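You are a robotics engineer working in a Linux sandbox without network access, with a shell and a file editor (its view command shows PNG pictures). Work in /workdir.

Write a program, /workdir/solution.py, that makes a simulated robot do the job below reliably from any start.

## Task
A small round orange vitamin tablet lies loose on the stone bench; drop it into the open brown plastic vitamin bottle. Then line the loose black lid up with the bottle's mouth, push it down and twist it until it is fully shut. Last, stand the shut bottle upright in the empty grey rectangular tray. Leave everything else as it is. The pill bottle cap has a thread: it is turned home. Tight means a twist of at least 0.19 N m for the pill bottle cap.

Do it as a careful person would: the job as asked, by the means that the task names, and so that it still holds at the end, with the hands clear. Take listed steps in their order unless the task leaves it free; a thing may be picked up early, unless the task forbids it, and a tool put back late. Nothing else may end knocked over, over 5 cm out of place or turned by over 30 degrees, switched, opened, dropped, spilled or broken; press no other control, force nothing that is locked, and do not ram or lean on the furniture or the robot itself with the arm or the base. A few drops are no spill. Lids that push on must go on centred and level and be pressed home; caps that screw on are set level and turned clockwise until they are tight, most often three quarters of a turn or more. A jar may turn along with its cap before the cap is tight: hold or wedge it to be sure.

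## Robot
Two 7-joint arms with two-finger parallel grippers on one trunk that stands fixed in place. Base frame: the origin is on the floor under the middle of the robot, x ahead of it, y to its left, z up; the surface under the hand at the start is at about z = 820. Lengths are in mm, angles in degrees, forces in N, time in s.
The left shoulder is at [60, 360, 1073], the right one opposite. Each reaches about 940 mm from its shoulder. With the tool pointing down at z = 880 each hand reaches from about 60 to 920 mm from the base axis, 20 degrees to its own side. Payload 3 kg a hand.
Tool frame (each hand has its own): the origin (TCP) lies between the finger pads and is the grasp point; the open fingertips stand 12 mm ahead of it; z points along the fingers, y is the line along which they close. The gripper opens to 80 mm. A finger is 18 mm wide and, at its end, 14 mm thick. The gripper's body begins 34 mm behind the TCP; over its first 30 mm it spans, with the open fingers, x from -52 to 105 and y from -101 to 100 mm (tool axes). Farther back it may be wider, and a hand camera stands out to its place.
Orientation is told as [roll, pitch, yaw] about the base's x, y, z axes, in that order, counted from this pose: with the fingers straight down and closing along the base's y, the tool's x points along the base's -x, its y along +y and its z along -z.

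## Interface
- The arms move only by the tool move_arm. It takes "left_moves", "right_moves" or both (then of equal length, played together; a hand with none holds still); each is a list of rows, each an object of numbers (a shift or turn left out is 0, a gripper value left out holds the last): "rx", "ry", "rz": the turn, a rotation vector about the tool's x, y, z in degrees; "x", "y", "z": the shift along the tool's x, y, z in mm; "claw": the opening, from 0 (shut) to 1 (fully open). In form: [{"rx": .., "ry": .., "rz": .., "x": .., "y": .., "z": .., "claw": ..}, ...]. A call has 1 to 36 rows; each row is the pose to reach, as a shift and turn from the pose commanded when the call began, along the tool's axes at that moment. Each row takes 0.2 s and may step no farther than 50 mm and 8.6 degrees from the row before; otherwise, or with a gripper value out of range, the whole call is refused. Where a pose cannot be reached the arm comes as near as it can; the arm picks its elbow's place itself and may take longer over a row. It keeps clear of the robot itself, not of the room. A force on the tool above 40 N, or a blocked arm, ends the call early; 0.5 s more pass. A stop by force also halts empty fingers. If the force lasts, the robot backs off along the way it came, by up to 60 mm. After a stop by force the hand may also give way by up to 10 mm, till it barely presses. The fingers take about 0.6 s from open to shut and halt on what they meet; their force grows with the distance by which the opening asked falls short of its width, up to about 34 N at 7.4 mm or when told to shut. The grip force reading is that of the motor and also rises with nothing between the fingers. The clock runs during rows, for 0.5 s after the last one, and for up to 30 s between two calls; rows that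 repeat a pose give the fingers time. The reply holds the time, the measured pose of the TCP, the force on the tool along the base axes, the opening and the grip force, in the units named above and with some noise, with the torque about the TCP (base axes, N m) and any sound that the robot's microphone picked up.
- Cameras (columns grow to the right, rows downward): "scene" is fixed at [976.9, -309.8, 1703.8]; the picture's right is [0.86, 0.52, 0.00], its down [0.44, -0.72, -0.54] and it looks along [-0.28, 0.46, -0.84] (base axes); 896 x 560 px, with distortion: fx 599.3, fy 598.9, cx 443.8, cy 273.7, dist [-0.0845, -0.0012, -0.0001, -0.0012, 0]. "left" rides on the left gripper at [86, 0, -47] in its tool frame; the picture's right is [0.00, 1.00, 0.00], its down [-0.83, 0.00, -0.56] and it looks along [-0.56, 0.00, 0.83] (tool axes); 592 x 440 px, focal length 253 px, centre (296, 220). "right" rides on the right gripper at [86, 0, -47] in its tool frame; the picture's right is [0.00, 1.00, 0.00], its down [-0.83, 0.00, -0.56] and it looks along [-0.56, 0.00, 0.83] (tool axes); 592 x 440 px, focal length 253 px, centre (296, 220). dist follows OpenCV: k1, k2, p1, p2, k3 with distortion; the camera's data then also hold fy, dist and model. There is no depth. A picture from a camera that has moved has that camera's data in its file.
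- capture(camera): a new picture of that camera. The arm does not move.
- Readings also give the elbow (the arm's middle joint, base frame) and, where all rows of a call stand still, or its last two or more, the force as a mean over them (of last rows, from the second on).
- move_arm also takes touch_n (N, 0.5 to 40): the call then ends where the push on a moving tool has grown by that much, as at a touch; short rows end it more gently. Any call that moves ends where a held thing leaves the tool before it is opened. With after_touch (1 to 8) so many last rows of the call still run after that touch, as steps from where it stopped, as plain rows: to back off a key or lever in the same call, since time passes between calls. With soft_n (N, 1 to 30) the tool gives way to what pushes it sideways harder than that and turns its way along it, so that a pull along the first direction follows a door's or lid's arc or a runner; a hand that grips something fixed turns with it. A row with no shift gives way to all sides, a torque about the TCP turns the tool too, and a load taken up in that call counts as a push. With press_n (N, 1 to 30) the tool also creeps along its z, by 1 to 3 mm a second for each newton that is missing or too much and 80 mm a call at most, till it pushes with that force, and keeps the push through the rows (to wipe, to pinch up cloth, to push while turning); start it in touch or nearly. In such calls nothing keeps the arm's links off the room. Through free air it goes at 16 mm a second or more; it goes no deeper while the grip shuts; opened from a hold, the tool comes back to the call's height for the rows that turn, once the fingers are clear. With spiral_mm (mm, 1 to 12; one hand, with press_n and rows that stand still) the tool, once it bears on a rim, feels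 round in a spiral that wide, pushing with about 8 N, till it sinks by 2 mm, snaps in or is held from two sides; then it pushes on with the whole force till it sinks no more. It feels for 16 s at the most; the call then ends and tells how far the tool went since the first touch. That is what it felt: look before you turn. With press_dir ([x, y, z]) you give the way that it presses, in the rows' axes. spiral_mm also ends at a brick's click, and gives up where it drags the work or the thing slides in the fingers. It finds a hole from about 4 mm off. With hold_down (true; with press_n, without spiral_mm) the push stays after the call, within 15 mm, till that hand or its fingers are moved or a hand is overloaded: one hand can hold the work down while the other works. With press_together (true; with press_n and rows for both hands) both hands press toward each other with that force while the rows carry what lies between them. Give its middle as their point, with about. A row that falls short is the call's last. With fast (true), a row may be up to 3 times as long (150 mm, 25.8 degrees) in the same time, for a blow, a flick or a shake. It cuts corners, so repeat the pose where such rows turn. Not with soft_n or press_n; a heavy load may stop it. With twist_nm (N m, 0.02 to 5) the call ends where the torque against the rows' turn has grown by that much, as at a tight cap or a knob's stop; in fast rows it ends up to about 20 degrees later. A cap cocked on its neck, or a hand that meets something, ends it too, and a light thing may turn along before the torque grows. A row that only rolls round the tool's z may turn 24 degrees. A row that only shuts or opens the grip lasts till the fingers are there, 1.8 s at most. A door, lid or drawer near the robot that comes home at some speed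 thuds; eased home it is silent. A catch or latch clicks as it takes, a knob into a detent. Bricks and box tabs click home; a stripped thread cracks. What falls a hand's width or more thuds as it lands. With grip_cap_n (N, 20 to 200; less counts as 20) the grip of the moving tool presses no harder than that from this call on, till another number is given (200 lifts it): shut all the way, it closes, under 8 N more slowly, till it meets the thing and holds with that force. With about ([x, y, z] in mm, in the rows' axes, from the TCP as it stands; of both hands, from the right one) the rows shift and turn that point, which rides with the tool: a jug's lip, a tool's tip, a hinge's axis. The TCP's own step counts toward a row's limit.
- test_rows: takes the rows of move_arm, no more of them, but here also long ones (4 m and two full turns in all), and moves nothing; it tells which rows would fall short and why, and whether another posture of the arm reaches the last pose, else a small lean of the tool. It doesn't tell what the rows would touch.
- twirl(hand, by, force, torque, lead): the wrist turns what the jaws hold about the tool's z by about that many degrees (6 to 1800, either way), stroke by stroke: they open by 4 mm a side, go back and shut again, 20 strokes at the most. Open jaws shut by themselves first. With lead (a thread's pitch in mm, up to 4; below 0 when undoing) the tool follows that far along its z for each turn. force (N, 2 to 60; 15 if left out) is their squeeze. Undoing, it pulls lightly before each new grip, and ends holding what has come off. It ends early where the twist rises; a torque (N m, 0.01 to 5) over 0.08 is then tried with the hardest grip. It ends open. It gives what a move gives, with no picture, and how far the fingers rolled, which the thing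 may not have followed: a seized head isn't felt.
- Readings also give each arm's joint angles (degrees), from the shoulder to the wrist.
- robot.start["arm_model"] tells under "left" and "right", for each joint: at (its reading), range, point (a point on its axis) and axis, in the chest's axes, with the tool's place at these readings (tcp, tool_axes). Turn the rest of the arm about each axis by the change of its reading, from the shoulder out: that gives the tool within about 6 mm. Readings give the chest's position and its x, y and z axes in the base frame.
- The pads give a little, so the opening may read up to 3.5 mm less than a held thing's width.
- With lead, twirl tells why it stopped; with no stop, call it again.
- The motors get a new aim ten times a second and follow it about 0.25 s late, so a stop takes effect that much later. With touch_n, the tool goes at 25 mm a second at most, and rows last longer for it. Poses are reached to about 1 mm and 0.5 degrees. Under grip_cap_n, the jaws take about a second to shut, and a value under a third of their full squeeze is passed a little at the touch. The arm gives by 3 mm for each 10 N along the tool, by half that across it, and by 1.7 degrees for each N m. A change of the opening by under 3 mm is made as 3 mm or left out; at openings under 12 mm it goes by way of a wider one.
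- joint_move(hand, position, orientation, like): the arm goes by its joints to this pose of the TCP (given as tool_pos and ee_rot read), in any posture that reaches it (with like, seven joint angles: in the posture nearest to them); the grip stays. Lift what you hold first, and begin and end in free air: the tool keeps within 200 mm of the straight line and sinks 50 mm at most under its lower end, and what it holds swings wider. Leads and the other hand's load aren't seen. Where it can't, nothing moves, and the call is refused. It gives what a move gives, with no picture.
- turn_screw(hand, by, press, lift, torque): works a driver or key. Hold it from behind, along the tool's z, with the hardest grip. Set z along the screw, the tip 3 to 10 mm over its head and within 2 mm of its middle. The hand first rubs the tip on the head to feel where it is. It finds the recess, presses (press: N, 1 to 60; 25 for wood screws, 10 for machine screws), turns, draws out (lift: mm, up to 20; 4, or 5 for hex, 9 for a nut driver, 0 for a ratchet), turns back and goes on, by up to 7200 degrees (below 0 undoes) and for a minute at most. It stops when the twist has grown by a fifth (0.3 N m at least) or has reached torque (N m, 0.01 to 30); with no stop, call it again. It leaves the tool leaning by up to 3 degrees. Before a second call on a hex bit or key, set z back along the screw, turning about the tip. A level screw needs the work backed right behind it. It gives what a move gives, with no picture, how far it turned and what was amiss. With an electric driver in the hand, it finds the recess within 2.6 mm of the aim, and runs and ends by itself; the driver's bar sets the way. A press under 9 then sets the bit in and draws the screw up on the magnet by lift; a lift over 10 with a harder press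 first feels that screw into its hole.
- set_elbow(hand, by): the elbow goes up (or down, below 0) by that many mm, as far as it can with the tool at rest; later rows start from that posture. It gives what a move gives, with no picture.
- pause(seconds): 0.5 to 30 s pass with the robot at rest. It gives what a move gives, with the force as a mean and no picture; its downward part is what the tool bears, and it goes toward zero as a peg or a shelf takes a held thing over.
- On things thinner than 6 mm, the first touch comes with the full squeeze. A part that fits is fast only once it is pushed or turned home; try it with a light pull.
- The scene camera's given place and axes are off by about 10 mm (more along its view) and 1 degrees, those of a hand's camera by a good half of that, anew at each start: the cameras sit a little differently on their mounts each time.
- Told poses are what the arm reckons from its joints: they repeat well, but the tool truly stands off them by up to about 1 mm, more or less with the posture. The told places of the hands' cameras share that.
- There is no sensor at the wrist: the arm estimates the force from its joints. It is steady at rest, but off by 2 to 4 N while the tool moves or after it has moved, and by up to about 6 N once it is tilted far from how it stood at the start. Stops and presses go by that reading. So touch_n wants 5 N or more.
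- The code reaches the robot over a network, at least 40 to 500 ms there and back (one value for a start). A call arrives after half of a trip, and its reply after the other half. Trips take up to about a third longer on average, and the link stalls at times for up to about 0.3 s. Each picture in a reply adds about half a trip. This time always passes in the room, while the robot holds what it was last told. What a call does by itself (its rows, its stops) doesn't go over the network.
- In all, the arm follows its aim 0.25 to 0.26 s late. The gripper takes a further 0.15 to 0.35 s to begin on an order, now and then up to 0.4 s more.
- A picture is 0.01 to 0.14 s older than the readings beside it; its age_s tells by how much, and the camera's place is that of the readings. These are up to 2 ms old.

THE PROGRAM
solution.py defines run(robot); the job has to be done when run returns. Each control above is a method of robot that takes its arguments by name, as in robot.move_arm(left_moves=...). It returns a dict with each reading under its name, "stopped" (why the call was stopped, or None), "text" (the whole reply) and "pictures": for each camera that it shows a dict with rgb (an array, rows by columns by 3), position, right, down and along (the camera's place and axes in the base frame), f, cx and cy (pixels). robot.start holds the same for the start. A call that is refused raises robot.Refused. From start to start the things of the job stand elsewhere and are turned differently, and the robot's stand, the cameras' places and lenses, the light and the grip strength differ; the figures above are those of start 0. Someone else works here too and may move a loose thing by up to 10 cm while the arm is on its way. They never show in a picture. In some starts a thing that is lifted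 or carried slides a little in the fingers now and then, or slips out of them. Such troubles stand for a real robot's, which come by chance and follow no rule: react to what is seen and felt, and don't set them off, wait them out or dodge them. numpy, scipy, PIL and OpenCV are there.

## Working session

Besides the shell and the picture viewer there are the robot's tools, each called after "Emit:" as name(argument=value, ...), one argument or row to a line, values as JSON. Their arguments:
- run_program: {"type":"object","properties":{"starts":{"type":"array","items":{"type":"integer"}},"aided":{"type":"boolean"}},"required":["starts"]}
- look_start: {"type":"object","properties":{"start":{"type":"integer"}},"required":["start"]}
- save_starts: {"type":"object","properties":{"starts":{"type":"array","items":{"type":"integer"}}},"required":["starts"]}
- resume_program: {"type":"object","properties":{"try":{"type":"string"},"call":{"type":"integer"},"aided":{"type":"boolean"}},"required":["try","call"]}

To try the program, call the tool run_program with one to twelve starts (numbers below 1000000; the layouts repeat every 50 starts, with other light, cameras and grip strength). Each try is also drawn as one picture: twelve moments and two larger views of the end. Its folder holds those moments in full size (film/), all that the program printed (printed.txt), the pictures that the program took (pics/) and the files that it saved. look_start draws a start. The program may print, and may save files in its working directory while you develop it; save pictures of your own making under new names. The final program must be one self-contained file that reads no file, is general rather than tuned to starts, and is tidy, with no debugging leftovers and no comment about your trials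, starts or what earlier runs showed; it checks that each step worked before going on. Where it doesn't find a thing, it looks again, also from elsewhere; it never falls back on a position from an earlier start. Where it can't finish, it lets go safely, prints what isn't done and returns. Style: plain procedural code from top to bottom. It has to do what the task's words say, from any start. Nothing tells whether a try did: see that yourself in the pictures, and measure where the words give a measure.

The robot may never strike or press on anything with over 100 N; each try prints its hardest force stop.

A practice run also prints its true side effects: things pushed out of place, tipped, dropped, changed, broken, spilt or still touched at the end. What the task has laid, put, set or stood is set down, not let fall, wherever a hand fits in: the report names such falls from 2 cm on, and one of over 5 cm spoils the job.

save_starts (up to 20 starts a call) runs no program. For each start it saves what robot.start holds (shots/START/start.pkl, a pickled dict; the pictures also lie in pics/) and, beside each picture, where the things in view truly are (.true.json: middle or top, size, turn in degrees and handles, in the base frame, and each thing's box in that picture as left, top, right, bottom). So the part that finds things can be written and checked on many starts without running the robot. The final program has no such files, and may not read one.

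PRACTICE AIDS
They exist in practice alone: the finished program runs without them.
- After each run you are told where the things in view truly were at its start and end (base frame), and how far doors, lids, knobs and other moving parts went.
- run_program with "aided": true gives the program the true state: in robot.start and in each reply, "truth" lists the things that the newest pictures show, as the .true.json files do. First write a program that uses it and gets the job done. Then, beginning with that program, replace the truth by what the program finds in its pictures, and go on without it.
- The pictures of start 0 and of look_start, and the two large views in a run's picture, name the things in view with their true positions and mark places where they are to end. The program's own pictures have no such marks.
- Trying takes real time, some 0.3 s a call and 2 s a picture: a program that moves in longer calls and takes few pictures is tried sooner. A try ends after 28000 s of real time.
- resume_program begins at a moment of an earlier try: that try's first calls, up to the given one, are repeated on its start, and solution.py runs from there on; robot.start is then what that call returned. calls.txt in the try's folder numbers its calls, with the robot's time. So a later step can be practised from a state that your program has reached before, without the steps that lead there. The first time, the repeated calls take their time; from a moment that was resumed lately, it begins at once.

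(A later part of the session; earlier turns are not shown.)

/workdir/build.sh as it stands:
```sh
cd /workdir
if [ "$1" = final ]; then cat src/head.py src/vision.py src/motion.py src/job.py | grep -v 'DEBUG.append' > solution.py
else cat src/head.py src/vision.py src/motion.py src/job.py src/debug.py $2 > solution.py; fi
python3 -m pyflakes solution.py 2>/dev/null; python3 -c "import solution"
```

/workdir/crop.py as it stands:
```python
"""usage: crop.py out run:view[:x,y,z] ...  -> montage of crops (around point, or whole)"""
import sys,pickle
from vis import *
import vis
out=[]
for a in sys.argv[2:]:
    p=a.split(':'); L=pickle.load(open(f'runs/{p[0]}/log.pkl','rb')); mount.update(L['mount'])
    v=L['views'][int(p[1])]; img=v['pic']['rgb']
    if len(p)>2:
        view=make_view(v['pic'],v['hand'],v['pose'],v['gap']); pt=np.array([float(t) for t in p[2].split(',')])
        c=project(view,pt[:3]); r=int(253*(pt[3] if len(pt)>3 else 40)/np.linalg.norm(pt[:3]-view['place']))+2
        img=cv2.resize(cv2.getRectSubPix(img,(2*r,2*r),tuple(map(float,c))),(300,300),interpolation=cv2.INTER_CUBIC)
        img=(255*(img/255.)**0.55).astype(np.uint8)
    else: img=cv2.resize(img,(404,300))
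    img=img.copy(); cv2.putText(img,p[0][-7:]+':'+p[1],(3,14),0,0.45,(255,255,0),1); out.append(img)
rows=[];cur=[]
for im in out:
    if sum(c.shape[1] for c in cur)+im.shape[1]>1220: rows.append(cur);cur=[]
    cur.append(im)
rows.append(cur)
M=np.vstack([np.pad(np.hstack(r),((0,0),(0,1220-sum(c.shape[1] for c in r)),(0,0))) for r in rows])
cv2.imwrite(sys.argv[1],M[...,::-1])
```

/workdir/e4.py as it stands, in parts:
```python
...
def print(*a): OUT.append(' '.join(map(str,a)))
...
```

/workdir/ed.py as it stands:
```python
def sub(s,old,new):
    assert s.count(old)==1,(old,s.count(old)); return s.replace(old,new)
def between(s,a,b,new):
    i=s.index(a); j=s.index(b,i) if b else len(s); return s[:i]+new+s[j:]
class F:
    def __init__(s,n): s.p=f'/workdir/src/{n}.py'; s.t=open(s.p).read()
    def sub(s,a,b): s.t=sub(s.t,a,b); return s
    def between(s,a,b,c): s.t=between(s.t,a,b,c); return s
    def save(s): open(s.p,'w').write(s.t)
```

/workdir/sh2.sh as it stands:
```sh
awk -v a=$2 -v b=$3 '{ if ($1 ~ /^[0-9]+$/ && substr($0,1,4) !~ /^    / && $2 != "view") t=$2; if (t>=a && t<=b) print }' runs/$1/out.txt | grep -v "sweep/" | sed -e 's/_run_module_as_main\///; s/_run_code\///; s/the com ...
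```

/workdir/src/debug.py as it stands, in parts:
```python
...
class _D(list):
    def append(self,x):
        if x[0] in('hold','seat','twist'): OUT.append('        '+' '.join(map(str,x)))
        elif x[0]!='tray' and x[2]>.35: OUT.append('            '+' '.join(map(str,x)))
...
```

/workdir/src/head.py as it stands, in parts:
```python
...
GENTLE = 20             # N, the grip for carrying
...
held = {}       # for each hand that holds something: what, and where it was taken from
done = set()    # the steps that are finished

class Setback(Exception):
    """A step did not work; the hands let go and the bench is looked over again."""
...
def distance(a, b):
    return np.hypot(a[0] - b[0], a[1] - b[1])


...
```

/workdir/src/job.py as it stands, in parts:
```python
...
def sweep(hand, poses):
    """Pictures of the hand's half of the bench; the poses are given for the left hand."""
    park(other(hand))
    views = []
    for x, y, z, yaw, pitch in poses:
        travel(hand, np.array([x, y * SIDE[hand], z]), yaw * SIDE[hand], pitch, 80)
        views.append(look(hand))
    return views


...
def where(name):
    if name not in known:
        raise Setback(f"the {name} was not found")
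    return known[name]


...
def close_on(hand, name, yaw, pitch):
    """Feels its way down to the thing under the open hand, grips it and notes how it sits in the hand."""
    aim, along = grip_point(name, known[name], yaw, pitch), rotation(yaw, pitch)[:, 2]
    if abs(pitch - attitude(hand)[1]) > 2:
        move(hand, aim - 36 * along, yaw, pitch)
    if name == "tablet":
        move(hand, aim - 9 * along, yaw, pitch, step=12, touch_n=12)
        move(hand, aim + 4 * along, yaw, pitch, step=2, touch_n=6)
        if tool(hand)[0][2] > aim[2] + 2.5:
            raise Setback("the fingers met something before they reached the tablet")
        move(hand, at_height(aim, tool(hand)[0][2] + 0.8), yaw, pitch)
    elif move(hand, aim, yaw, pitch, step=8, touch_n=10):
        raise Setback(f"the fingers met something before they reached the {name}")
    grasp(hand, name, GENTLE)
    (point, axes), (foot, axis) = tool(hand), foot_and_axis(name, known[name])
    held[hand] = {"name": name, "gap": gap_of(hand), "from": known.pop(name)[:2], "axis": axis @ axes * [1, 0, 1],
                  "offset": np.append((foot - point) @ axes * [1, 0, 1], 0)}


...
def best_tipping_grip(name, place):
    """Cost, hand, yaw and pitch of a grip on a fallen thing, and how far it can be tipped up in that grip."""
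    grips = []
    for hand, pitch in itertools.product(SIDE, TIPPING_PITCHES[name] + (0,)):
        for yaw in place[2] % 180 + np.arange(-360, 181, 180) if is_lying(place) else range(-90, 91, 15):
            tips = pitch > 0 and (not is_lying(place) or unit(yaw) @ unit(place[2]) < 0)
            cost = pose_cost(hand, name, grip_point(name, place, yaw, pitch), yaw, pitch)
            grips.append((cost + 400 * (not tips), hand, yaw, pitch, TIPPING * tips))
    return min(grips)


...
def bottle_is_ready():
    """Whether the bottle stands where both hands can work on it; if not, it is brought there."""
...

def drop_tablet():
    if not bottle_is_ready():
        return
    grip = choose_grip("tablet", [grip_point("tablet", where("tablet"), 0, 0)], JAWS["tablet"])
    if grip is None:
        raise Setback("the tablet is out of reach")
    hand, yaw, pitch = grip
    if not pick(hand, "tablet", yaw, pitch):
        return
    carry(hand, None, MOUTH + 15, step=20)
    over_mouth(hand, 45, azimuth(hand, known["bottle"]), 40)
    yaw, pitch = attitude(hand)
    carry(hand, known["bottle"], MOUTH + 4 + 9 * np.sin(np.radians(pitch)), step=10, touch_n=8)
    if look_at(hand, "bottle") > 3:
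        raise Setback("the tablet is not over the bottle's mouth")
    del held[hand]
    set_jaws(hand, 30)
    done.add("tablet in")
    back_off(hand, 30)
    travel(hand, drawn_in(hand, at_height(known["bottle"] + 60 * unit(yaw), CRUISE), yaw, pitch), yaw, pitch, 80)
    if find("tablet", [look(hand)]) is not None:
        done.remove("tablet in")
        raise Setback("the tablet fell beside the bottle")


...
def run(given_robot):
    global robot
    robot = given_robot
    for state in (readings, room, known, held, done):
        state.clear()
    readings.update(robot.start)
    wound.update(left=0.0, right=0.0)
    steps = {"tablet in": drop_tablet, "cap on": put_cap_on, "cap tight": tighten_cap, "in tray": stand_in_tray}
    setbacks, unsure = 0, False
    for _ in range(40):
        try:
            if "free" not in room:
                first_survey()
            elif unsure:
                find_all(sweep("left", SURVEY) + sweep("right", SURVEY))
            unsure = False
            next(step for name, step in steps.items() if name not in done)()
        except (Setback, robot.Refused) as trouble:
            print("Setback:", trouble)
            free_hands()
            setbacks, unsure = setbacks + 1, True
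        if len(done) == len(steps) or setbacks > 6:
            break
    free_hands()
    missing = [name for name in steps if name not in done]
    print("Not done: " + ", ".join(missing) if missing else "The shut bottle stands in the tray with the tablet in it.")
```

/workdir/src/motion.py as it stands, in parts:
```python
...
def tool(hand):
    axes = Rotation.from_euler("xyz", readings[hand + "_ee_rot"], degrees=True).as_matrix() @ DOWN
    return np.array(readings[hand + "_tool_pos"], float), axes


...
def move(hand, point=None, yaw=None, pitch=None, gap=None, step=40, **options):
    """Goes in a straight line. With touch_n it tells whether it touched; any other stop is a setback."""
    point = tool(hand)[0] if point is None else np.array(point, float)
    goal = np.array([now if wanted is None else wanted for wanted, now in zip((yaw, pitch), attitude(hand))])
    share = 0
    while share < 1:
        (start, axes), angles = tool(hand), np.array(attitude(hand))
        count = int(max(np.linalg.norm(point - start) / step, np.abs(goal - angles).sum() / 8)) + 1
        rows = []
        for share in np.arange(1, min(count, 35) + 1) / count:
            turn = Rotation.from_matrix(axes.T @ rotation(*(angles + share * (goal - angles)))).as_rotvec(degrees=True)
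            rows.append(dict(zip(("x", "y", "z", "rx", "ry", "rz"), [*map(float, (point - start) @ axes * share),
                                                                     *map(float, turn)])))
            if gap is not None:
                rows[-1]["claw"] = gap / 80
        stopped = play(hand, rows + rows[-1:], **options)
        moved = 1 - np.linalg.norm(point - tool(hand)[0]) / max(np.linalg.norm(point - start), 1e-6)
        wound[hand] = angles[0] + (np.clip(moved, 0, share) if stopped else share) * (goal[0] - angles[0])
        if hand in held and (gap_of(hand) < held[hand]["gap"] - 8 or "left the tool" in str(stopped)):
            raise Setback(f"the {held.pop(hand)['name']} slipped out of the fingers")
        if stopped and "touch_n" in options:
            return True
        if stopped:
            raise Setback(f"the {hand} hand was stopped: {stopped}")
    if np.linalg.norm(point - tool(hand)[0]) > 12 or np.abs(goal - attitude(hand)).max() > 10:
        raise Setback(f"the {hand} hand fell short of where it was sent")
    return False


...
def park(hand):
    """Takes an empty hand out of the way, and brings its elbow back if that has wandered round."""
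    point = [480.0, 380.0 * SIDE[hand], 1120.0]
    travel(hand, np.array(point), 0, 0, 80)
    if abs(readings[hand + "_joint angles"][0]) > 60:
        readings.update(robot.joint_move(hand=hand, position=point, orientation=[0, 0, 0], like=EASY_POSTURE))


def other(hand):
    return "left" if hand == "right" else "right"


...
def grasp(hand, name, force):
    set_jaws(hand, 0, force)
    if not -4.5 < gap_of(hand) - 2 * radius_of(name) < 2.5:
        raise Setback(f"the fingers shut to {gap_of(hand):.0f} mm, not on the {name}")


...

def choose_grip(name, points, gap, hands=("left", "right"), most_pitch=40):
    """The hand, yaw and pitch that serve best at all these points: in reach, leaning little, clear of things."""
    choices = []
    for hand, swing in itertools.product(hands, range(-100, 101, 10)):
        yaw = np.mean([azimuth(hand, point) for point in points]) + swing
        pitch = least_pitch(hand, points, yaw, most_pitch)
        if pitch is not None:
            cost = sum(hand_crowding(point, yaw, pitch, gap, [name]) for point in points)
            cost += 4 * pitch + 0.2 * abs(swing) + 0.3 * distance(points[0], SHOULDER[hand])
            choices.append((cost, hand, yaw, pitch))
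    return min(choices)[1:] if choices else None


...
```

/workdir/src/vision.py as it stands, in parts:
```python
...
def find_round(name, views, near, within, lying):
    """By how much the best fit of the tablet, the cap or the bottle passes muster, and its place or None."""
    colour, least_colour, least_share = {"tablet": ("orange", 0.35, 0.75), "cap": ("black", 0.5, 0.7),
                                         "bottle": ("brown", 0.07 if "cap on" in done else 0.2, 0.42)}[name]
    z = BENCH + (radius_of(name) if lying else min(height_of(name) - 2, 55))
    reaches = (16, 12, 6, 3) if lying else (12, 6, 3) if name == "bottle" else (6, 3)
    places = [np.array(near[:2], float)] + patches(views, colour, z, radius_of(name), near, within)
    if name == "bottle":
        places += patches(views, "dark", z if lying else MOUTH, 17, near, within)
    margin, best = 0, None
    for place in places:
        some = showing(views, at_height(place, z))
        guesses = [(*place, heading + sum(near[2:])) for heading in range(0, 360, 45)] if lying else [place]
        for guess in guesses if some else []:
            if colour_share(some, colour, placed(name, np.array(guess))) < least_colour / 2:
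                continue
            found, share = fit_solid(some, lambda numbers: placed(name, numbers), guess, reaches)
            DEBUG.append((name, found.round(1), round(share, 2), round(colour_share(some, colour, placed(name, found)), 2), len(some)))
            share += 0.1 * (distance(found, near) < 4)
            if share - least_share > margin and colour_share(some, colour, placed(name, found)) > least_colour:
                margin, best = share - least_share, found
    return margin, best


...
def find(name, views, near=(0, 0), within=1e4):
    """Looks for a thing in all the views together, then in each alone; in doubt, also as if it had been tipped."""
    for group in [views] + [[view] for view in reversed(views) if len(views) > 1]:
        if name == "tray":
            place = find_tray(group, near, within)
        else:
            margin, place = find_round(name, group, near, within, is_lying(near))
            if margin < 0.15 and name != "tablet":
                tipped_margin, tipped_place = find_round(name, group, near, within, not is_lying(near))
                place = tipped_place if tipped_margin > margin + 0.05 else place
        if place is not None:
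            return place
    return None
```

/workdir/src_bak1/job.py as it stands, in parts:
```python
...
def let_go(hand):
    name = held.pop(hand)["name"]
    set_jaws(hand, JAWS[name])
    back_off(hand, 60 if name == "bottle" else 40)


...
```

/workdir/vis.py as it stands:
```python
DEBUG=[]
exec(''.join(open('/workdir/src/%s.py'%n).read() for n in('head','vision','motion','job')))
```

View /workdir/v/a.png

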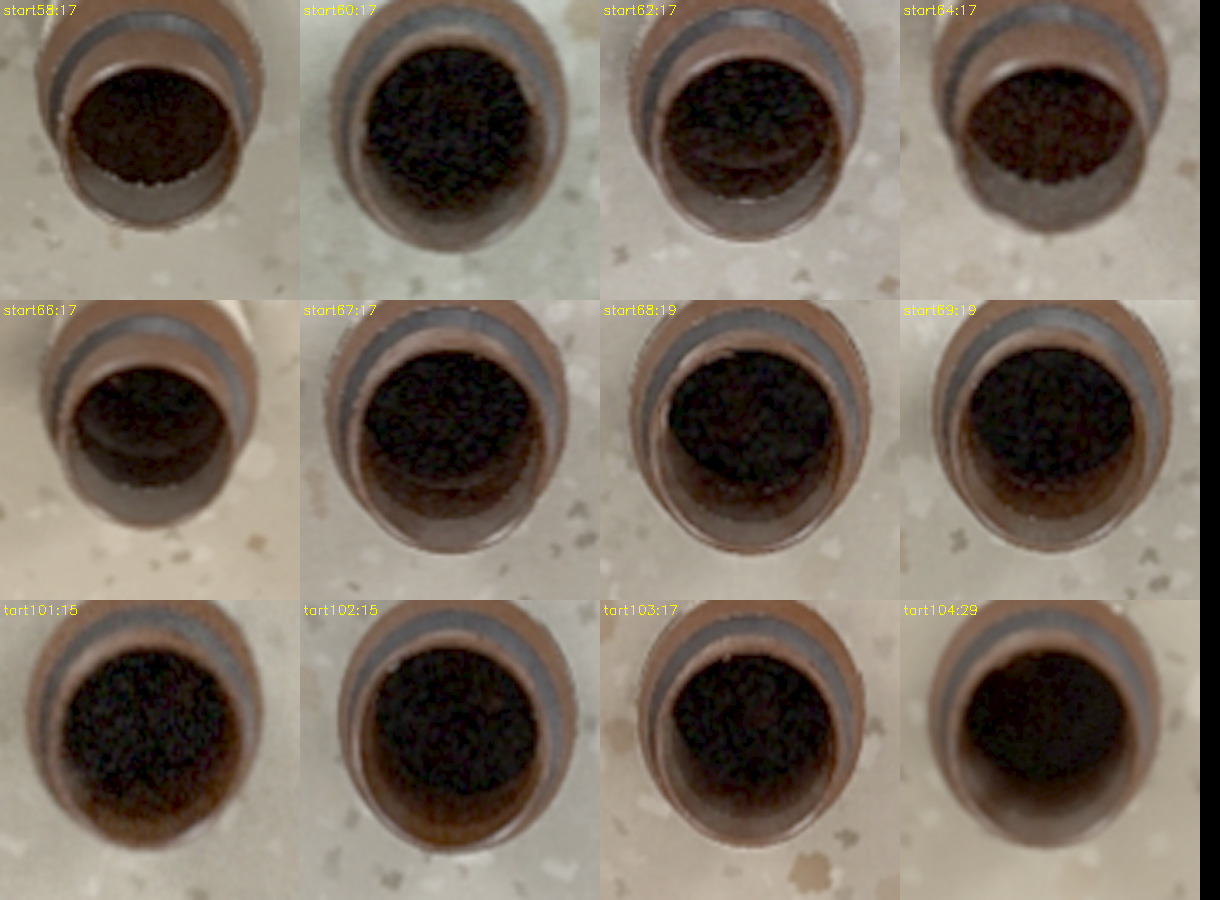

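```bash
cd /workdir && python3 - <<'E'
from ed import *
F('head').sub('''done = set() ''','''lost = {}       # where the hand was when a thing slipped out of it
tried = []      # the hands and yaws tried since the last grip that took
done = set() ''').save()
F('vision').sub("share += 0.1 * (","share += 0.15 * (").sub("if margin < 0.15 and","if margin < 0.2 and").save()
m=F('motion')
m.sub('''            raise Setback(f"the {held.pop(hand)['name']} slipped out of the fingers")
''','''            name = held.pop(hand)["name"]
            lost[name] = tool(hand)[0]
            raise Setback(f"the {name} slipped out of the fingers")
''')
m.sub('''def choose_grip(''','''def retry_cost(hand, yaw):
    """Keeps a grip that did not work from being tried over and over in the same way."""
    return 120 * sum(hand == tried_hand and abs(yaw - tried_yaw) < 25 for tried_hand, tried_yaw in tried)


def choose_grip(''')
m.sub("choices.append((cost, hand, yaw, pitch))","choices.append((cost + retry_cost(hand, yaw), hand, yaw, pitch))").save()
j=F('job')
j.sub('''    park(other(hand))
    pitch = next(''','''    park(other(hand))
    tried.append((hand, yaw))
    pitch = next(''')
j.sub('''    grasp(hand, name, GENTLE)
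''','''    grasp(hand, name, GENTLE)
    tried.clear()
''')
j.sub("grips.append((cost + 400 * (not tips), hand","grips.append((cost + retry_cost(hand, yaw) + 400 * (not tips), hand")
j.sub('''def drop_tablet():
    if not bottle_is_ready():
        return
''','''def drop_tablet():
    if "tablet" not in known and "tablet" in lost and distance(lost["tablet"], where("bottle")) < 30:
        print("The tablet slipped over the bottle's mouth and is nowhere on the bench: taking it to be inside.")
        done.add("tablet in")
        return
    if not bottle_is_ready():
        return
''')
j.sub("for state in (readings, room, known, held, done):","for state in (readings, room, known, held, lost, tried, done):")
j.sub("for _ in range(40):","for _ in range(80):").sub("setbacks > 6","setbacks == 14")
j.save()
E
sh build.sh; rm -rf runs/00[2-9]_*/log.pkl runs/01[0-2]_*/log.pkl; df -h /workdir | tail -1
```

```text
/dev/vda        252G  2.7G   79G   4% /
```

Emit:
run_program(
  starts=[100,104,108,109,110,111,112,113,114,115,116,117],
)

```text
start 100: the program ran to its end; ended at 644 s after 356 calls; force stops 0; side effects: none; picture: runs/026_start100/film.png
truly, at the start (base frame, mm): chewable tablet middle [752.0, -198.0, 823.0], turned 65.0 degrees; pill bottle middle [842.0, 38.0, 860.0], turned 172.0 degrees; unit2 drawer3 in tray top [769.0, 433.0, 824.0], turned 35.0 degrees; pill bottle cap middle [730.0, 80.0, 828.0], turned 90.0 degrees; serum bottle dropper middle [960.0, -360.0, 893.0], turned -100.0 degrees; drawer tray middle [769.0, 433.0, 837.0], turned 35.0 degrees
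truly, at the end (base frame, mm): pill bottle middle [769.0, 434.0, 864.0], turned 74.0 degrees; unit2 drawer3 in tray top [769.0, 433.0, 824.0], turned 35.0 degrees; pill bottle cap middle [769.0, 434.0, 899.0], turned -170.0 degrees; drawer tray middle [769.0, 433.0, 837.0], turned 35.0 degrees
truly, parts that move: face care drawer slides from 0 (shut) to 390 (open) mm: 0 at the start, 0 to 0 on the way, 0 at the end; cosmetics fridge door turns from 0 (shut) to 110 (open) degrees: 0 at the start, 0 to 0 on the way, 0 at the end; lipstick drawer slides from 0 (shut) to 390 (open) mm: 0 at the start, 0 to 0 on the way, 0 at the end; hand care drawer slides from 0 (shut) to 390 (open) mm: 0 at the start, 0 to 0 on the way, 0 at the end; wax heat dial turns from 0 (shut) to 160 (open) degrees: 0 at the start, 0 to 0 on the way, 0 at the end; wax warmer lid turns from 0 (shut) to 105 (open) degrees: -0 at the start, -0 to -0 on the way, -0 at the end; steamer switch turns from -10 (shut) to 10 (open) degrees: -10 at the start, -10 to -10 on the way, -10 at the end; foot care drawer slides from 0 (shut) to 390 (open) mm: 0 at the start, 0 to 0 on the way, 0 at the end
209 ['stopped in row 5 (left hand): the held thing left the tool; the commanded pose is now the measured one']
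209 Setback: the bottle slipped out of the fingers
272 ['stopped in row 4 (right hand): the held thing left the tool; the commanded pose is now the measured one']
272 Setback: the bottle slipped out of the fingers
376 ['stopped in row 7 (left hand): the held thing left the tool; the commanded pose is now the measured one']
376 Setback: the bottle slipped out of the fingers
520 ['stopped in row 5 (left hand): the held thing left the tool; the commanded pose is now the measured one']
520 Setback: the bottle slipped out of the fingers
644 The shut bottle stands in the tray with the tablet in it.

start 104: the program ran to its end; ended at 307 s after 189 calls; force stops 0; side effects: unit2 drawer3 in tray was pushed out of place; picture: runs/026_start104/film.png
truly, at the start (base frame, mm): chewable tablet middle [767.0, -217.0, 823.0], turned -91.0 degrees; pill bottle middle [585.0, -114.0, 860.0], turned -100.0 degrees; unit2 drawer3 in tray top [694.0, 490.0, 824.0], turned -93.0 degrees; pill bottle cap middle [680.0, 130.0, 828.0], turned 90.0 degrees
truly, at the end (base frame, mm): pill bottle middle [712.0, 737.0, 864.0], turned -119.0 degrees; unit2 drawer3 in tray top [740.0, 727.0, 824.0], turned -110.0 degrees
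truly, parts that move: cosmetics fridge door turns from 0 (shut) to 110 (open) degrees: 0 at the start, 0 to 0 on the way, 0 at the end; face care drawer slides from 0 (shut) to 390 (open) mm: 0 at the start, 0 to 0 on the way, 0 at the end; ultrasonic start button slides from 0 (shut) to 3 (open) mm: -0 at the start, -0 to -0 on the way, -0 at the end; hand care drawer slides from 0 (shut) to 390 (open) mm: 0 at the start, 0 to 0 on the way, 0 at the end; wax heat dial turns from 0 (shut) to 160 (open) degrees: 0 at the start, 0 to 0 on the way, 0 at the end; steamer switch turns from -10 (shut) to 10 (open) degrees: -10 at the start, -10 to -10 on the way, -10 at the end; mask drawer slides from 0 (shut) to 390 (open) mm: 0 at the start, 0 to 0 on the way, 0 at the end; foot care drawer slides from 0 (shut) to 390 (open) mm: 0 at the start, 0 to 0 on the way, 0 at the end
83 ['heard: thud']
213 Setback: the tray is not where it was
226 While putting it back: the bottle did not come to rest at the height of the bench
307 The shut bottle stands in the tray with the tablet in it.

start 108: the program ran to its end; ended at 229 s after 142 calls; force stops 0; side effects: none; picture: runs/026_start108/film.png
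truly, at the start (base frame, mm): chewable tablet middle [837.0, -325.0, 823.0], turned -31.0 degrees; pill bottle middle [774.0, -37.0, 860.0], turned 53.0 degrees; unit2 drawer3 in tray top [772.0, 517.0, 824.0], turned 13.0 degrees; pill bottle cap middle [730.0, 130.0, 828.0], turned 90.0 degrees; drawer tray middle [772.0, 517.0, 837.0], turned 13.0 degrees
truly, at the end (base frame, mm): pill bottle middle [770.0, 518.0, 864.0], turned 39.0 degrees; unit2 drawer3 in tray top [772.0, 517.0, 824.0], turned 13.0 degrees; pill bottle cap middle [770.0, 518.0, 899.0], turned -100.0 degrees; drawer tray middle [772.0, 517.0, 837.0], turned 13.0 degrees
truly, parts that move: face care drawer slides from 0 (shut) to 390 (open) mm: 0 at the start, 0 to 0 on the way, 0 at the end; cosmetics fridge door turns from 0 (shut) to 110 (open) degrees: 0 at the start, 0 to 0 on the way, 0 at the end; hand care drawer slides from 0 (shut) to 390 (open) mm: 0 at the start, 0 to 0 on the way, 0 at the end; wax heat dial turns from 0 (shut) to 160 (open) degrees: 0 at the start, 0 to 0 on the way, 0 at the end; foot care drawer slides from 0 (shut) to 390 (open) mm: 0 at the start, 0 to 0 on the way, 0 at the end; mask drawer slides from 0 (shut) to 390 (open) mm: 0 at the start, 0 to 0 on the way, 0 at the end; steamer switch turns from -10 (shut) to 10 (open) degrees: -10 at the start, -10 to -10 on the way, -10 at the end; sanitiser button slides from 0 (shut) to 3 (open) mm: -0 at the start, -0 to -0 on the way, -0 at the end
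229 The shut bottle stands in the tray with the tablet in it.

start 109: the program ran to its end; ended at 297 s after 152 calls; force stops 0; side effects: none; picture: runs/026_start109/film.png
truly, at the start (base frame, mm): chewable tablet middle [724.0, -382.0, 823.0], turned -146.0 degrees; pill bottle middle [803.0, -209.0, 860.0], turned 17.0 degrees; unit2 drawer3 in tray top [644.0, 360.0, 824.0], turned -45.0 degrees; pill bottle cap middle [680.0, 80.0, 828.0], turned 90.0 degrees; drawer tray middle [644.0, 360.0, 837.0], turned -45.0 degrees
truly, at the end (base frame, mm): pill bottle middle [645.0, 360.0, 864.0], turned -20.0 degrees; unit2 drawer3 in tray top [644.0, 360.0, 824.0], turned -45.0 degrees; pill bottle cap middle [644.0, 360.0, 899.0], turned -126.0 degrees; drawer tray middle [644.0, 360.0, 837.0], turned -45.0 degrees
truly, parts that move: cosmetics fridge door turns from 0 (shut) to 110 (open) degrees: 0 at the start, 0 to 0 on the way, 0 at the end; face care drawer slides from 0 (shut) to 390 (open) mm: 0 at the start, 0 to 0 on the way, 0 at the end; steamer switch turns from -10 (shut) to 10 (open) degrees: -10 at the start, -10 to -10 on the way, -10 at the end; lipstick drawer slides from 0 (shut) to 390 (open) mm: 0 at the start, 0 to 0 on the way, 0 at the end; hand care drawer slides from 0 (shut) to 390 (open) mm: 0 at the start, 0 to 0 on the way, 0 at the end; ultrasonic start button slides from 0 (shut) to 3 (open) mm: -0 at the start, -0 to -0 on the way, -0 at the end; wax heat dial turns from 0 (shut) to 160 (open) degrees: 0 at the start, 0 to 0 on the way, 0 at the end; steamer lid turns from 0 (shut) to 105 (open) degrees: -0 at the start, -0 to -0 on the way, -0 at the end
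297 The shut bottle stands in the tray with the tablet in it.

start 110: the program ran to its end; ended at 233 s after 132 calls; force stops 0; side effects: none; picture: runs/026_start110/film.png
truly, at the start (base frame, mm): chewable tablet middle [574.0, -243.0, 823.0], turned -26.0 degrees; pill bottle middle [757.0, 10.0, 860.0], turned -115.0 degrees; unit2 drawer3 in tray top [689.0, 348.0, 824.0], turned 26.0 degrees; pill bottle cap middle [680.0, 80.0, 828.0], turned 90.0 degrees; drawer tray middle [689.0, 348.0, 837.0], turned 26.0 degrees
truly, at the end (base frame, mm): pill bottle middle [689.0, 348.0, 864.0], turned -139.0 degrees; unit2 drawer3 in tray top [689.0, 348.0, 824.0], turned 26.0 degrees; pill bottle cap middle [689.0, 348.0, 899.0], turned -100.0 degrees; drawer tray middle [689.0, 348.0, 837.0], turned 26.0 degrees
truly, parts that move: cosmetics fridge door turns from 0 (shut) to 110 (open) degrees: 0 at the start, 0 to 0 on the way, 0 at the end; face care drawer slides from 0 (shut) to 390 (open) mm: 0 at the start, 0 to 0 on the way, 0 at the end; steamer switch turns from -10 (shut) to 10 (open) degrees: -10 at the start, -10 to -10 on the way, -10 at the end; ultrasonic start button slides from 0 (shut) to 3 (open) mm: -0 at the start, -0 to -0 on the way, -0 at the end; lipstick drawer slides from 0 (shut) to 390 (open) mm: 0 at the start, 0 to 0 on the way, 0 at the end; hand care drawer slides from 0 (shut) to 390 (open) mm: 0 at the start, 0 to 0 on the way, 0 at the end; wax heat dial turns from 0 (shut) to 160 (open) degrees: 0 at the start, 0 to 0 on the way, 0 at the end; wax warmer lid turns from 0 (shut) to 105 (open) degrees: -0 at the start, -0 to -0 on the way, -0 at the end
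232 The shut bottle stands in the tray with the tablet in it.

start 111: the program ran to its end; ended at 251 s after 170 calls; force stops 0; side effects: none; picture: runs/026_start111/film.png
truly, at the start (base frame, mm): chewable tablet middle [729.0, -232.0, 823.0], turned 97.0 degrees; pill bottle middle [790.0, 182.0, 860.0], turned 24.0 degrees; unit2 drawer3 in tray top [696.0, 410.0, 824.0], turned 94.0 degrees; drawer tray middle [696.0, 410.0, 837.0], turned 94.0 degrees
truly, at the end (base frame, mm): pill bottle middle [696.0, 410.0, 864.0], turned -46.0 degrees; unit2 drawer3 in tray top [696.0, 410.0, 824.0], turned 94.0 degrees; pill bottle cap middle [696.0, 410.0, 899.0], turned -152.0 degrees; drawer tray middle [696.0, 410.0, 837.0], turned 94.0 degrees
truly, parts that move: cosmetics fridge door turns from 0 (shut) to 110 (open) degrees: 0 at the start, 0 to 0 on the way, 0 at the end; face care drawer slides from 0 (shut) to 390 (open) mm: 0 at the start, 0 to 0 on the way, 0 at the end; ultrasonic start button slides from 0 (shut) to 3 (open) mm: -0 at the start, -0 to -0 on the way, -0 at the end; hand care drawer slides from 0 (shut) to 390 (open) mm: 0 at the start, 0 to 0 on the way, 0 at the end; wax heat dial turns from 0 (shut) to 160 (open) degrees: 0 at the start, 0 to 0 on the way, 0 at the end; steamer switch turns from -10 (shut) to 10 (open) degrees: -10 at the start, -10 to -10 on the way, -10 at the end; wax warmer lid turns from 0 (shut) to 105 (open) degrees: -0 at the start, -0 to -0 on the way, -0 at the end; foot care drawer slides from 0 (shut) to 390 (open) mm: 0 at the start, 0 to 0 on the way, 0 at the end
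251 The shut bottle stands in the tray with the tablet in it.

start 112: the program ran to its end; ended at 298 s after 177 calls; force stops 0; side effects: none; picture: runs/026_start112/film.png
truly, at the start (base frame, mm): chewable tablet middle [642.0, -419.0, 823.0], turned 16.0 degrees; pill bottle middle [637.0, -56.0, 860.0], turned -168.0 degrees; unit2 drawer3 in tray top [759.0, 427.0, 824.0], turned 132.0 degrees; pill bottle cap middle [730.0, 80.0, 828.0], turned 90.0 degrees; serum bottle dropper middle [960.0, -360.0, 893.0], turned -100.0 degrees
truly, at the end (base frame, mm): pill bottle middle [759.0, 427.0, 864.0], turned 156.0 degrees; unit2 drawer3 in tray top [759.0, 427.0, 824.0], turned 132.0 degrees; pill bottle cap middle [759.0, 427.0, 899.0], turned -101.0 degrees; drawer tray middle [759.0, 427.0, 837.0], turned 132.0 degrees
truly, parts that move: face care drawer slides from 0 (shut) to 390 (open) mm: 0 at the start, 0 to 0 on the way, 0 at the end; cosmetics fridge door turns from 0 (shut) to 110 (open) degrees: 0 at the start, 0 to 0 on the way, 0 at the end; lipstick drawer slides from 0 (shut) to 390 (open) mm: 0 at the start, 0 to 0 on the way, 0 at the end; hand care drawer slides from 0 (shut) to 390 (open) mm: 0 at the start, 0 to 0 on the way, 0 at the end; wax heat dial turns from 0 (shut) to 160 (open) degrees: 0 at the start, 0 to 0 on the way, 0 at the end; foot care drawer slides from 0 (shut) to 390 (open) mm: 0 at the start, 0 to 0 on the way, 0 at the end; mask drawer slides from 0 (shut) to 390 (open) mm: 0 at the start, 0 to 0 on the way, 0 at the end; steamer switch turns from -10 (shut) to 10 (open) degrees: -10 at the start, -10 to -10 on the way, -10 at the end
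221 ['stopped in row 5 (left hand): the held thing left the tool; the commanded pose is now the measured one']
221 Setback: the bottle slipped out of the fingers
298 The shut bottle stands in the tray with the tablet in it.

start 113: the program ran to its end; ended at 703 s after 408 calls; force stops 0; side effects: none; picture: runs/026_start113/film.png
truly, at the start (base frame, mm): chewable tablet middle [797.0, -395.0, 823.0], turned -118.0 degrees; pill bottle middle [648.0, -110.0, 860.0], turned 120.0 degrees; unit2 drawer3 in tray top [651.0, 331.0, 824.0], turned 124.0 degrees; pill bottle cap middle [680.0, 30.0, 828.0], turned 90.0 degrees; drawer tray middle [651.0, 331.0, 837.0], turned 124.0 degrees
truly, at the end (base frame, mm): pill bottle middle [653.0, 332.0, 864.0], turned 102.0 degrees; unit2 drawer3 in tray top [651.0, 331.0, 824.0], turned 124.0 degrees; pill bottle cap middle [653.0, 332.0, 899.0], turned -105.0 degrees; drawer tray middle [651.0, 331.0, 837.0], turned 124.0 degrees
truly, parts that move: face care drawer slides from 0 (shut) to 390 (open) mm: 0 at the start, 0 to 0 on the way, 0 at the end; cosmetics fridge door turns from 0 (shut) to 110 (open) degrees: 0 at the start, 0 to 0 on the way, 0 at the end; hand care drawer slides from 0 (shut) to 390 (open) mm: 0 at the start, 0 to 0 on the way, 0 at the end; steamer switch turns from -10 (shut) to 10 (open) degrees: -10 at the start, -10 to -10 on the way, -10 at the end; lipstick drawer slides from 0 (shut) to 390 (open) mm: 0 at the start, 0 to 0 on the way, 0 at the end; ultrasonic start button slides from 0 (shut) to 3 (open) mm: -0 at the start, -0 to -0 on the way, -0 at the end; wax heat dial turns from 0 (shut) to 160 (open) degrees: 0 at the start, 0 to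 0 on the way, 0 at the end
62 Setback: the tablet is not over the bottle's mouth
144 Setback: the tablet is not over the bottle's mouth
225 Setback: the tablet is not over the bottle's mouth
307 Setback: the tablet is not over the bottle's mouth
388 Setback: the tablet is not over the bottle's mouth
471 Setback: the tablet is not over the bottle's mouth
703 The shut bottle stands in the tray with the tablet in it.

start 114: the program ran to its end; ended at 327 s after 175 calls; force stops 0; side effects: none; picture: runs/026_start114/film.png
truly, at the start (base frame, mm): chewable tablet middle [642.0, -53.0, 823.0], turned 6.0 degrees; pill bottle middle [803.0, -225.0, 860.0], turned -43.0 degrees; unit2 drawer3 in tray top [724.0, 367.0, 824.0], turned -55.0 degrees; pill bottle cap middle [730.0, 80.0, 828.0], turned 90.0 degrees; drawer tray middle [724.0, 367.0, 837.0], turned -55.0 degrees
truly, at the end (base frame, mm): pill bottle middle [725.0, 368.0, 864.0], turned -77.0 degrees; unit2 drawer3 in tray top [724.0, 367.0, 824.0], turned -55.0 degrees; pill bottle cap middle [725.0, 368.0, 899.0], turned -90.0 degrees; drawer tray middle [724.0, 367.0, 837.0], turned -55.0 degrees
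truly, parts that move: face care drawer slides from 0 (shut) to 390 (open) mm: 0 at the start, 0 to 0 on the way, 0 at the end; cosmetics fridge door turns from 0 (shut) to 110 (open) degrees: 0 at the start, 0 to 0 on the way, 0 at the end; lipstick drawer slides from 0 (shut) to 390 (open) mm: 0 at the start, 0 to 0 on the way, 0 at the end; hand care drawer slides from 0 (shut) to 390 (open) mm: 0 at the start, 0 to 0 on the way, 0 at the end; steamer switch turns from -10 (shut) to 10 (open) degrees: -10 at the start, -10 to -10 on the way, -10 at the end; steamer lid turns from 0 (shut) to 105 (open) degrees: -0 at the start, -0 to -0 on the way, -0 at the end; wax heat dial turns from 0 (shut) to 160 (open) degrees: 0 at the start, 0 to 0 on the way, 0 at the end; foot care drawer slides from 0 (shut) to 390 (open) mm: 0 at the start, 0 to 0 on the way, 0 at the end
65 ['stopped in row 9 (right hand): the held thing left the tool; the commanded pose is now the measured one']
65 Setback: the bottle slipped out of the fingers
327 The shut bottle stands in the tray with the tablet in it.

start 115: the program ran to its end; ended at 1294 s after 685 calls; force stops 0; side effects: none; picture: runs/026_start115/film.png
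truly, at the start (base frame, mm): chewable tablet middle [648.0, -25.0, 823.0], turned 171.0 degrees; pill bottle middle [791.0, -32.0, 860.0], turned -52.0 degrees; unit2 drawer3 in tray top [763.0, 275.0, 824.0], turned -99.0 degrees; pill bottle cap middle [730.0, 80.0, 828.0], turned 90.0 degrees; drawer tray middle [763.0, 275.0, 837.0], turned -99.0 degrees
truly, at the end (base frame, mm): chewable tablet middle [644.0, -26.0, 823.0], turned 89.0 degrees; pill bottle middle [741.0, -20.0, 860.0], turned -54.0 degrees; unit2 drawer3 in tray top [763.0, 275.0, 824.0], turned -99.0 degrees; drawer tray middle [763.0, 275.0, 837.0], turned -99.0 degrees
truly, parts that move: face care drawer slides from 0 (shut) to 390 (open) mm: 0 at the start, 0 to 0 on the way, 0 at the end; cosmetics fridge door turns from 0 (shut) to 110 (open) degrees: 0 at the start, 0 to 0 on the way, 0 at the end; lipstick drawer slides from 0 (shut) to 390 (open) mm: 0 at the start, 0 to 0 on the way, 0 at the end; hand care drawer slides from 0 (shut) to 390 (open) mm: 0 at the start, 0 to 0 on the way, 0 at the end; wax heat dial turns from 0 (shut) to 160 (open) degrees: 0 at the start, 0 to 0 on the way, 0 at the end; steamer switch turns from -10 (shut) to 10 (open) degrees: -10 at the start, -10 to -10 on the way, -10 at the end; wax warmer lid turns from 0 (shut) to 105 (open) degrees: -0 at the start, -0 to -0 on the way, -0 at the end; foot care drawer slides from 0 (shut) to 390 (open) mm: 0 at the start, 0 to 0 on the way, 0 at the end
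120 Setback: the bottle is not where it was
207 Setback: the bottle is not where it was
296 Setback: the bottle is not where it was
384 Setback: the tablet is not over the bottle's mouth
472 Setback: the bottle is not where it was
559 Setback: the tablet is not over the bottle's mouth
648 Setback: the bottle is not where it was
736 Setback: the bottle is not where it was
825 Setback: the bottle is not where it was
913 Setback: the bottle is not where it was
1001 Setback: the bottle is not where it was
1090 Setback: the tablet is not over the bottle's mouth
1179 Setback: the bottle is not where it was
1267 Setback: the bottle is not where it was
1294 Not done: tablet in, cap on, cap tight, in tray

start 116: the program ran to its end; ended at 326 s after 187 calls; force stops 0; side effects: none; picture: runs/026_start116/film.png
truly, at the start (base frame, mm): chewable tablet middle [808.0, -73.0, 823.0], turned 6.0 degrees; pill bottle middle [663.0, 49.0, 860.0], turned -153.0 degrees; unit2 drawer3 in tray top [754.0, 455.0, 824.0], turned -158.0 degrees; pill bottle cap middle [730.0, 80.0, 828.0], turned 90.0 degrees
truly, at the end (base frame, mm): pill bottle middle [753.0, 455.0, 864.0], turned -180.0 degrees; unit2 drawer3 in tray top [754.0, 455.0, 824.0], turned -158.0 degrees; pill bottle cap middle [753.0, 455.0, 899.0], turned -91.0 degrees; drawer tray middle [754.0, 455.0, 837.0], turned -158.0 degrees
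truly, parts that move: face care drawer slides from 0 (shut) to 390 (open) mm: 0 at the start, 0 to 0 on the way, 0 at the end; cosmetics fridge door turns from 0 (shut) to 110 (open) degrees: 0 at the start, 0 to 0 on the way, 0 at the end; lipstick drawer slides from 0 (shut) to 390 (open) mm: 0 at the start, 0 to 0 on the way, 0 at the end; hand care drawer slides from 0 (shut) to 390 (open) mm: 0 at the start, 0 to 0 on the way, 0 at the end; foot care drawer slides from 0 (shut) to 390 (open) mm: 0 at the start, 0 to 0 on the way, 0 at the end; wax heat dial turns from 0 (shut) to 160 (open) degrees: 0 at the start, 0 to 0 on the way, 0 at the end; steamer switch turns from -10 (shut) to 10 (open) degrees: -10 at the start, -10 to -10 on the way, -10 at the end; wax warmer lid turns from 0 (shut) to 105 (open) degrees: -0 at the start, -0 to -0 on the way, -0 at the end
248 ['stopped in row 8 (left hand): the held thing left the tool; the commanded pose is now the measured one']
248 Setback: the bottle slipped out of the fingers
326 The shut bottle stands in the tray with the tablet in it.

start 117: the program ran to its end; ended at 265 s after 147 calls; force stops 0; side effects: none; picture: runs/026_start117/film.png
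truly, at the start (base frame, mm): chewable tablet middle [763.0, -240.0, 823.0], turned -137.0 degrees; pill bottle middle [680.0, 24.0, 860.0], turned -4.0 degrees; unit2 drawer3 in tray top [707.0, 223.0, 824.0], turned -62.0 degrees; drawer tray middle [707.0, 223.0, 837.0], turned -62.0 degrees; pill bottle cap middle [680.0, 80.0, 828.0], turned 90.0 degrees; serum bottle dropper middle [910.0, -360.0, 893.0], turned -100.0 degrees
truly, at the end (base frame, mm): pill bottle middle [709.0, 223.0, 864.0], turned -22.0 degrees; unit2 drawer3 in tray top [707.0, 223.0, 824.0], turned -62.0 degrees; pill bottle cap middle [709.0, 223.0, 899.0], turned -87.0 degrees; drawer tray middle [707.0, 223.0, 837.0], turned -62.0 degrees
truly, parts that move: cosmetics fridge door turns from 0 (shut) to 110 (open) degrees: 0 at the start, 0 to 0 on the way, 0 at the end; face care drawer slides from 0 (shut) to 390 (open) mm: 0 at the start, 0 to 0 on the way, 0 at the end; steamer switch turns from -10 (shut) to 10 (open) degrees: -10 at the start, -10 to -10 on the way, -10 at the end; ultrasonic start button slides from 0 (shut) to 3 (open) mm: -0 at the start, -0 to -0 on the way, -0 at the end; lipstick drawer slides from 0 (shut) to 390 (open) mm: 0 at the start, 0 to 0 on the way, 0 at the end; hand care drawer slides from 0 (shut) to 390 (open) mm: 0 at the start, 0 to 0 on the way, 0 at the end; wax heat dial turns from 0 (shut) to 160 (open) degrees: 0 at the start, 0 to 0 on the way, 0 at the end; steamer lid turns from 0 (shut) to 105 (open) degrees: -0 at the start, -0 to -0 on the way, -0 at the end
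265 The shut bottle stands in the tray with the tablet in it.
```

```bash
cd /workdir && grep -B7 -A6 -m1 "tray is not where" runs/026_start104/out.txt | sed 's/_run_code\///; s/ q\[.*\] / /' | cut -c1-200; echo; grep -B14 -m1 "bottle is not where" runs/026_start115/out.txt | sed 's/_run_code\///; s/ q\[.*\] / /'| cut -c1-170; echo; grep -B14 -m1 "not over the" runs/026_start113/out.txt | sed 's/_run_code\///; s/ q\[.*\] / /'| cut -c1-170
```

```text
        find tray in 1 -> [662. 578. 174.]
133  210.6 stand_in_tray/carry l [662.0, 577.7, 936.6] [-12.   0.] F[-1.7, 0.4, -2.1] w36.0 g17.3 
134 view 29 left
        find tray in 1 -> [706.  652.  163.5]
135  212.8 stand_in_tray/carry l [706.3, 652.2, 937.7] [-12.   0.] F[-0.4, 1.5, -1.1] w36.0 g17.4 
136 view 30 left
        find tray in 1 -> None
>>> Setback: the tray is not where it was
137  214.5 free_hands/carry l [706.0, 652.0, 938.2] [-12.  -0.] F[-1.0, 0.7, -2.3] w36.0 g17.9 
138  221.4 free_hands/carry l [683.6, -107.9, 939.4] [-13.   0.] F[0.7, 2.4, -2.2] w36.0 g17.5 
139  223.5 free_hands/set_down/carry l [684.1, -107.4, 913.7] [-13.  -0.] F[0.0, 1.6, 0.7] w36.0 g17.6 ["stopped in row 6 (left hand): the force on the tool changed by as much as was asked; the comman
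140  224.8 free_hands/set_down/carry l [684.3, -107.5, 913.7] [-13.  -0.] F[0.0, 1.7, 0.5] w36.0 g17.1 ["stopped in row 4 (left hand): the force on the tool changed by as much as was asked; the comman
141  225.8 free_hands/set_down/carry l [684.5, -107.3, 923.6] [-13.   0.] F[-1.8, 0.1, -2.5] w36.0 g17.5 
>>> While putting it back: the bottle did not come to rest at the height of the bench

 55  108.6 drop_tablet/pick/close_on r [648.5, -23.6, 832.4] [40. -0.] F[-1.1, -0.1, 1.2] w37.6 g0.0 ["stopped in row 8 (right hand): the force on the tool changed by as 
 56  109.9 drop_tablet/pick/close_on r [649.0, -24.4, 832.8] [40.  0.] F[-0.1, -0.6, -0.6] w37.6 g0.1 
 57  112.2 close_on/grasp/set_jaws r [649.0, -24.3, 832.8] [40.  0.] F[0.0, -0.3, -0.5] w17.5 g17.9 
 58  114.3 drop_tablet/carry r [648.4, -24.7, 928.5] [40.  0.] F[-0.7, -0.3, -1.3] w17.5 g17.8 
 59  116.2 drop_tablet/over_mouth r [741.1, -20.0, 944.2] [26.  0.] F[-1.0, -0.7, -0.2] w17.5 g17.6 
 60 view 16 right
        hold [ 0.4  0.  12.8  0. ] [-0.1  0.3] 0.9 [-0.5  0.4 13.   0.3] 0.87
 61 view 17 right
            bottle [741.2 -19.7] 0.67 0.53 1
        find bottle in 1 -> [741.2 -19.7]
 62  119.9 drop_tablet/carry r [740.4, -20.5, 917.2] [26.  0.] F[0.1, 0.1, 0.8] w17.5 g17.6 
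 63 view 18 right
            bottle [756.6 -11.9 207.1] 0.36 0.49 1
        find bottle in 1 -> None
>>> Setback: the bottle is not where it was

            bottle [ 672.  -100.6  197.4] 0.45 0.72 1
            bottle [674.1 -98.8  28. ] 0.38 0.7 1
            bottle [673.  -97.2  38.8] 0.36 0.68 1
            bottle [671.1 -98.8 200.9] 0.37 0.73 1
            bottle [691.9 -92.5  14.7] 0.48 0.79 1
            bottle [692.4 -96.3   5.2] 0.46 0.76 1
            bottle [688.8 -87.4  39.9] 0.47 0.77 1
            bottle [689.3 -93.4 188.5] 0.39 0.77 1
            bottle [687.2 -89.5 225.4] 0.37 0.75 1
            bottle [671.1 -98.8 202.1] 0.41 0.73 1
            bottle [ 674.6 -100.6   11.9] 0.4 0.68 1
            bottle [673.  -96.7  32.4] 0.47 0.69 1
            bottle [670.8 -98.6 202.6] 0.37 0.72 1
        find bottle in 1 -> [ 655.4 -105.7]
>>> Setback: the tablet is not over the bottle's mouth
```

```bash
cd /workdir && sh sh2.sh 026_start104 197 210 200 | grep -v "^            "; grep "^13[01] " runs/026_start104/out.txt | cut -c1-150;  sh sh2.sh 026_start113 56 62.5 150 | head -16;  python3 crop.py v/a.png 026_start115:17 026_start115:18 026_start113:14 026_start104:28 026_start104:29 026_start108:28
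```

```text
128  198.1 stand_in_tray/pick/close_on l [685.6, -107.6, 878.1] [-13.   0.] w64.2 g0.1 q[ 28  58  16  58 -15  65  30] 
129  200.4 close_on/grasp/set_jaws l [685.6, -107.6, 878.3] [-13.   0.] w41.5 g17.4 q[ 28  58  16  58 -15  65  30] 
130  202.5 stand_in_tray/carry l [685.3, -107.4, 937.3] [-13.   0.] w36.0 g17.4 q[ 28  54  16  56 -14  71  29] 
131  208.2 stand_in_tray/carry l [690.4, 490.1, 938.0] [-12.  -0.] w36.0 g17.6 q[-19  25   9 105  -5  50 -21] 
132 view 28 left
        find tray in 1 -> [662. 578. 174.]
130  202.5 _run_code/stand_in_tray/carry l [685.3, -107.4, 937.3] [-13.   0.] F[-0.2, 1.5, -3.4] w36.0 g17.4 q[ 28  54  16  56 -14  71  29] 
131  208.2 _run_code/stand_in_tray/carry l [690.4, 490.1, 938.0] [-12.  -0.] F[0.5, 0.8, -2.6] w36.0 g17.6 q[-19  25   9 105  -5  50 -21] 
 34   59.2 drop_tablet/over_mouth r [646.6, -112.0, 945.6] [23.  0.] w17.7 g20.4 q[  6  24  18 106 -10  51   6] 
 35 view 12 right
        hold [-0.3  0.  11.5  0. ] [0.6 1. ] 0.57 [-2.2  1.  13.7  0.6] 0.9
 36 view 13 right
            bottle [ 647.4 -110.9] 0.77 0.61 1
            bottle [ 647.4 -110.9] 0.77 0.61 1
            bottle [ 647.4 -110.9] 0.77 0.61 1
        find bottle in 1 -> [ 647.4 -110.9]
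 37   61.8 drop_tablet/carry r [645.7, -112.8, 917.6] [23.  0.] w17.7 g20.0 q[  7  26  18 108 -10  48   6] 
 38 view 14 right
            bottle [ 655.4 -105.7] 0.54 0.67 1
            bottle [ 655.4 -105.7] 0.55 0.67 1
            bottle [663.2 -99.7  42.3] 0.51 0.57 1
            bottle [ 672.  -100.6  197.4] 0.45 0.72 1
            bottle [674.1 -98.8  28. ] 0.38 0.7 1
            bottle [673.  -97.2  38.8] 0.36 0.68 1
```

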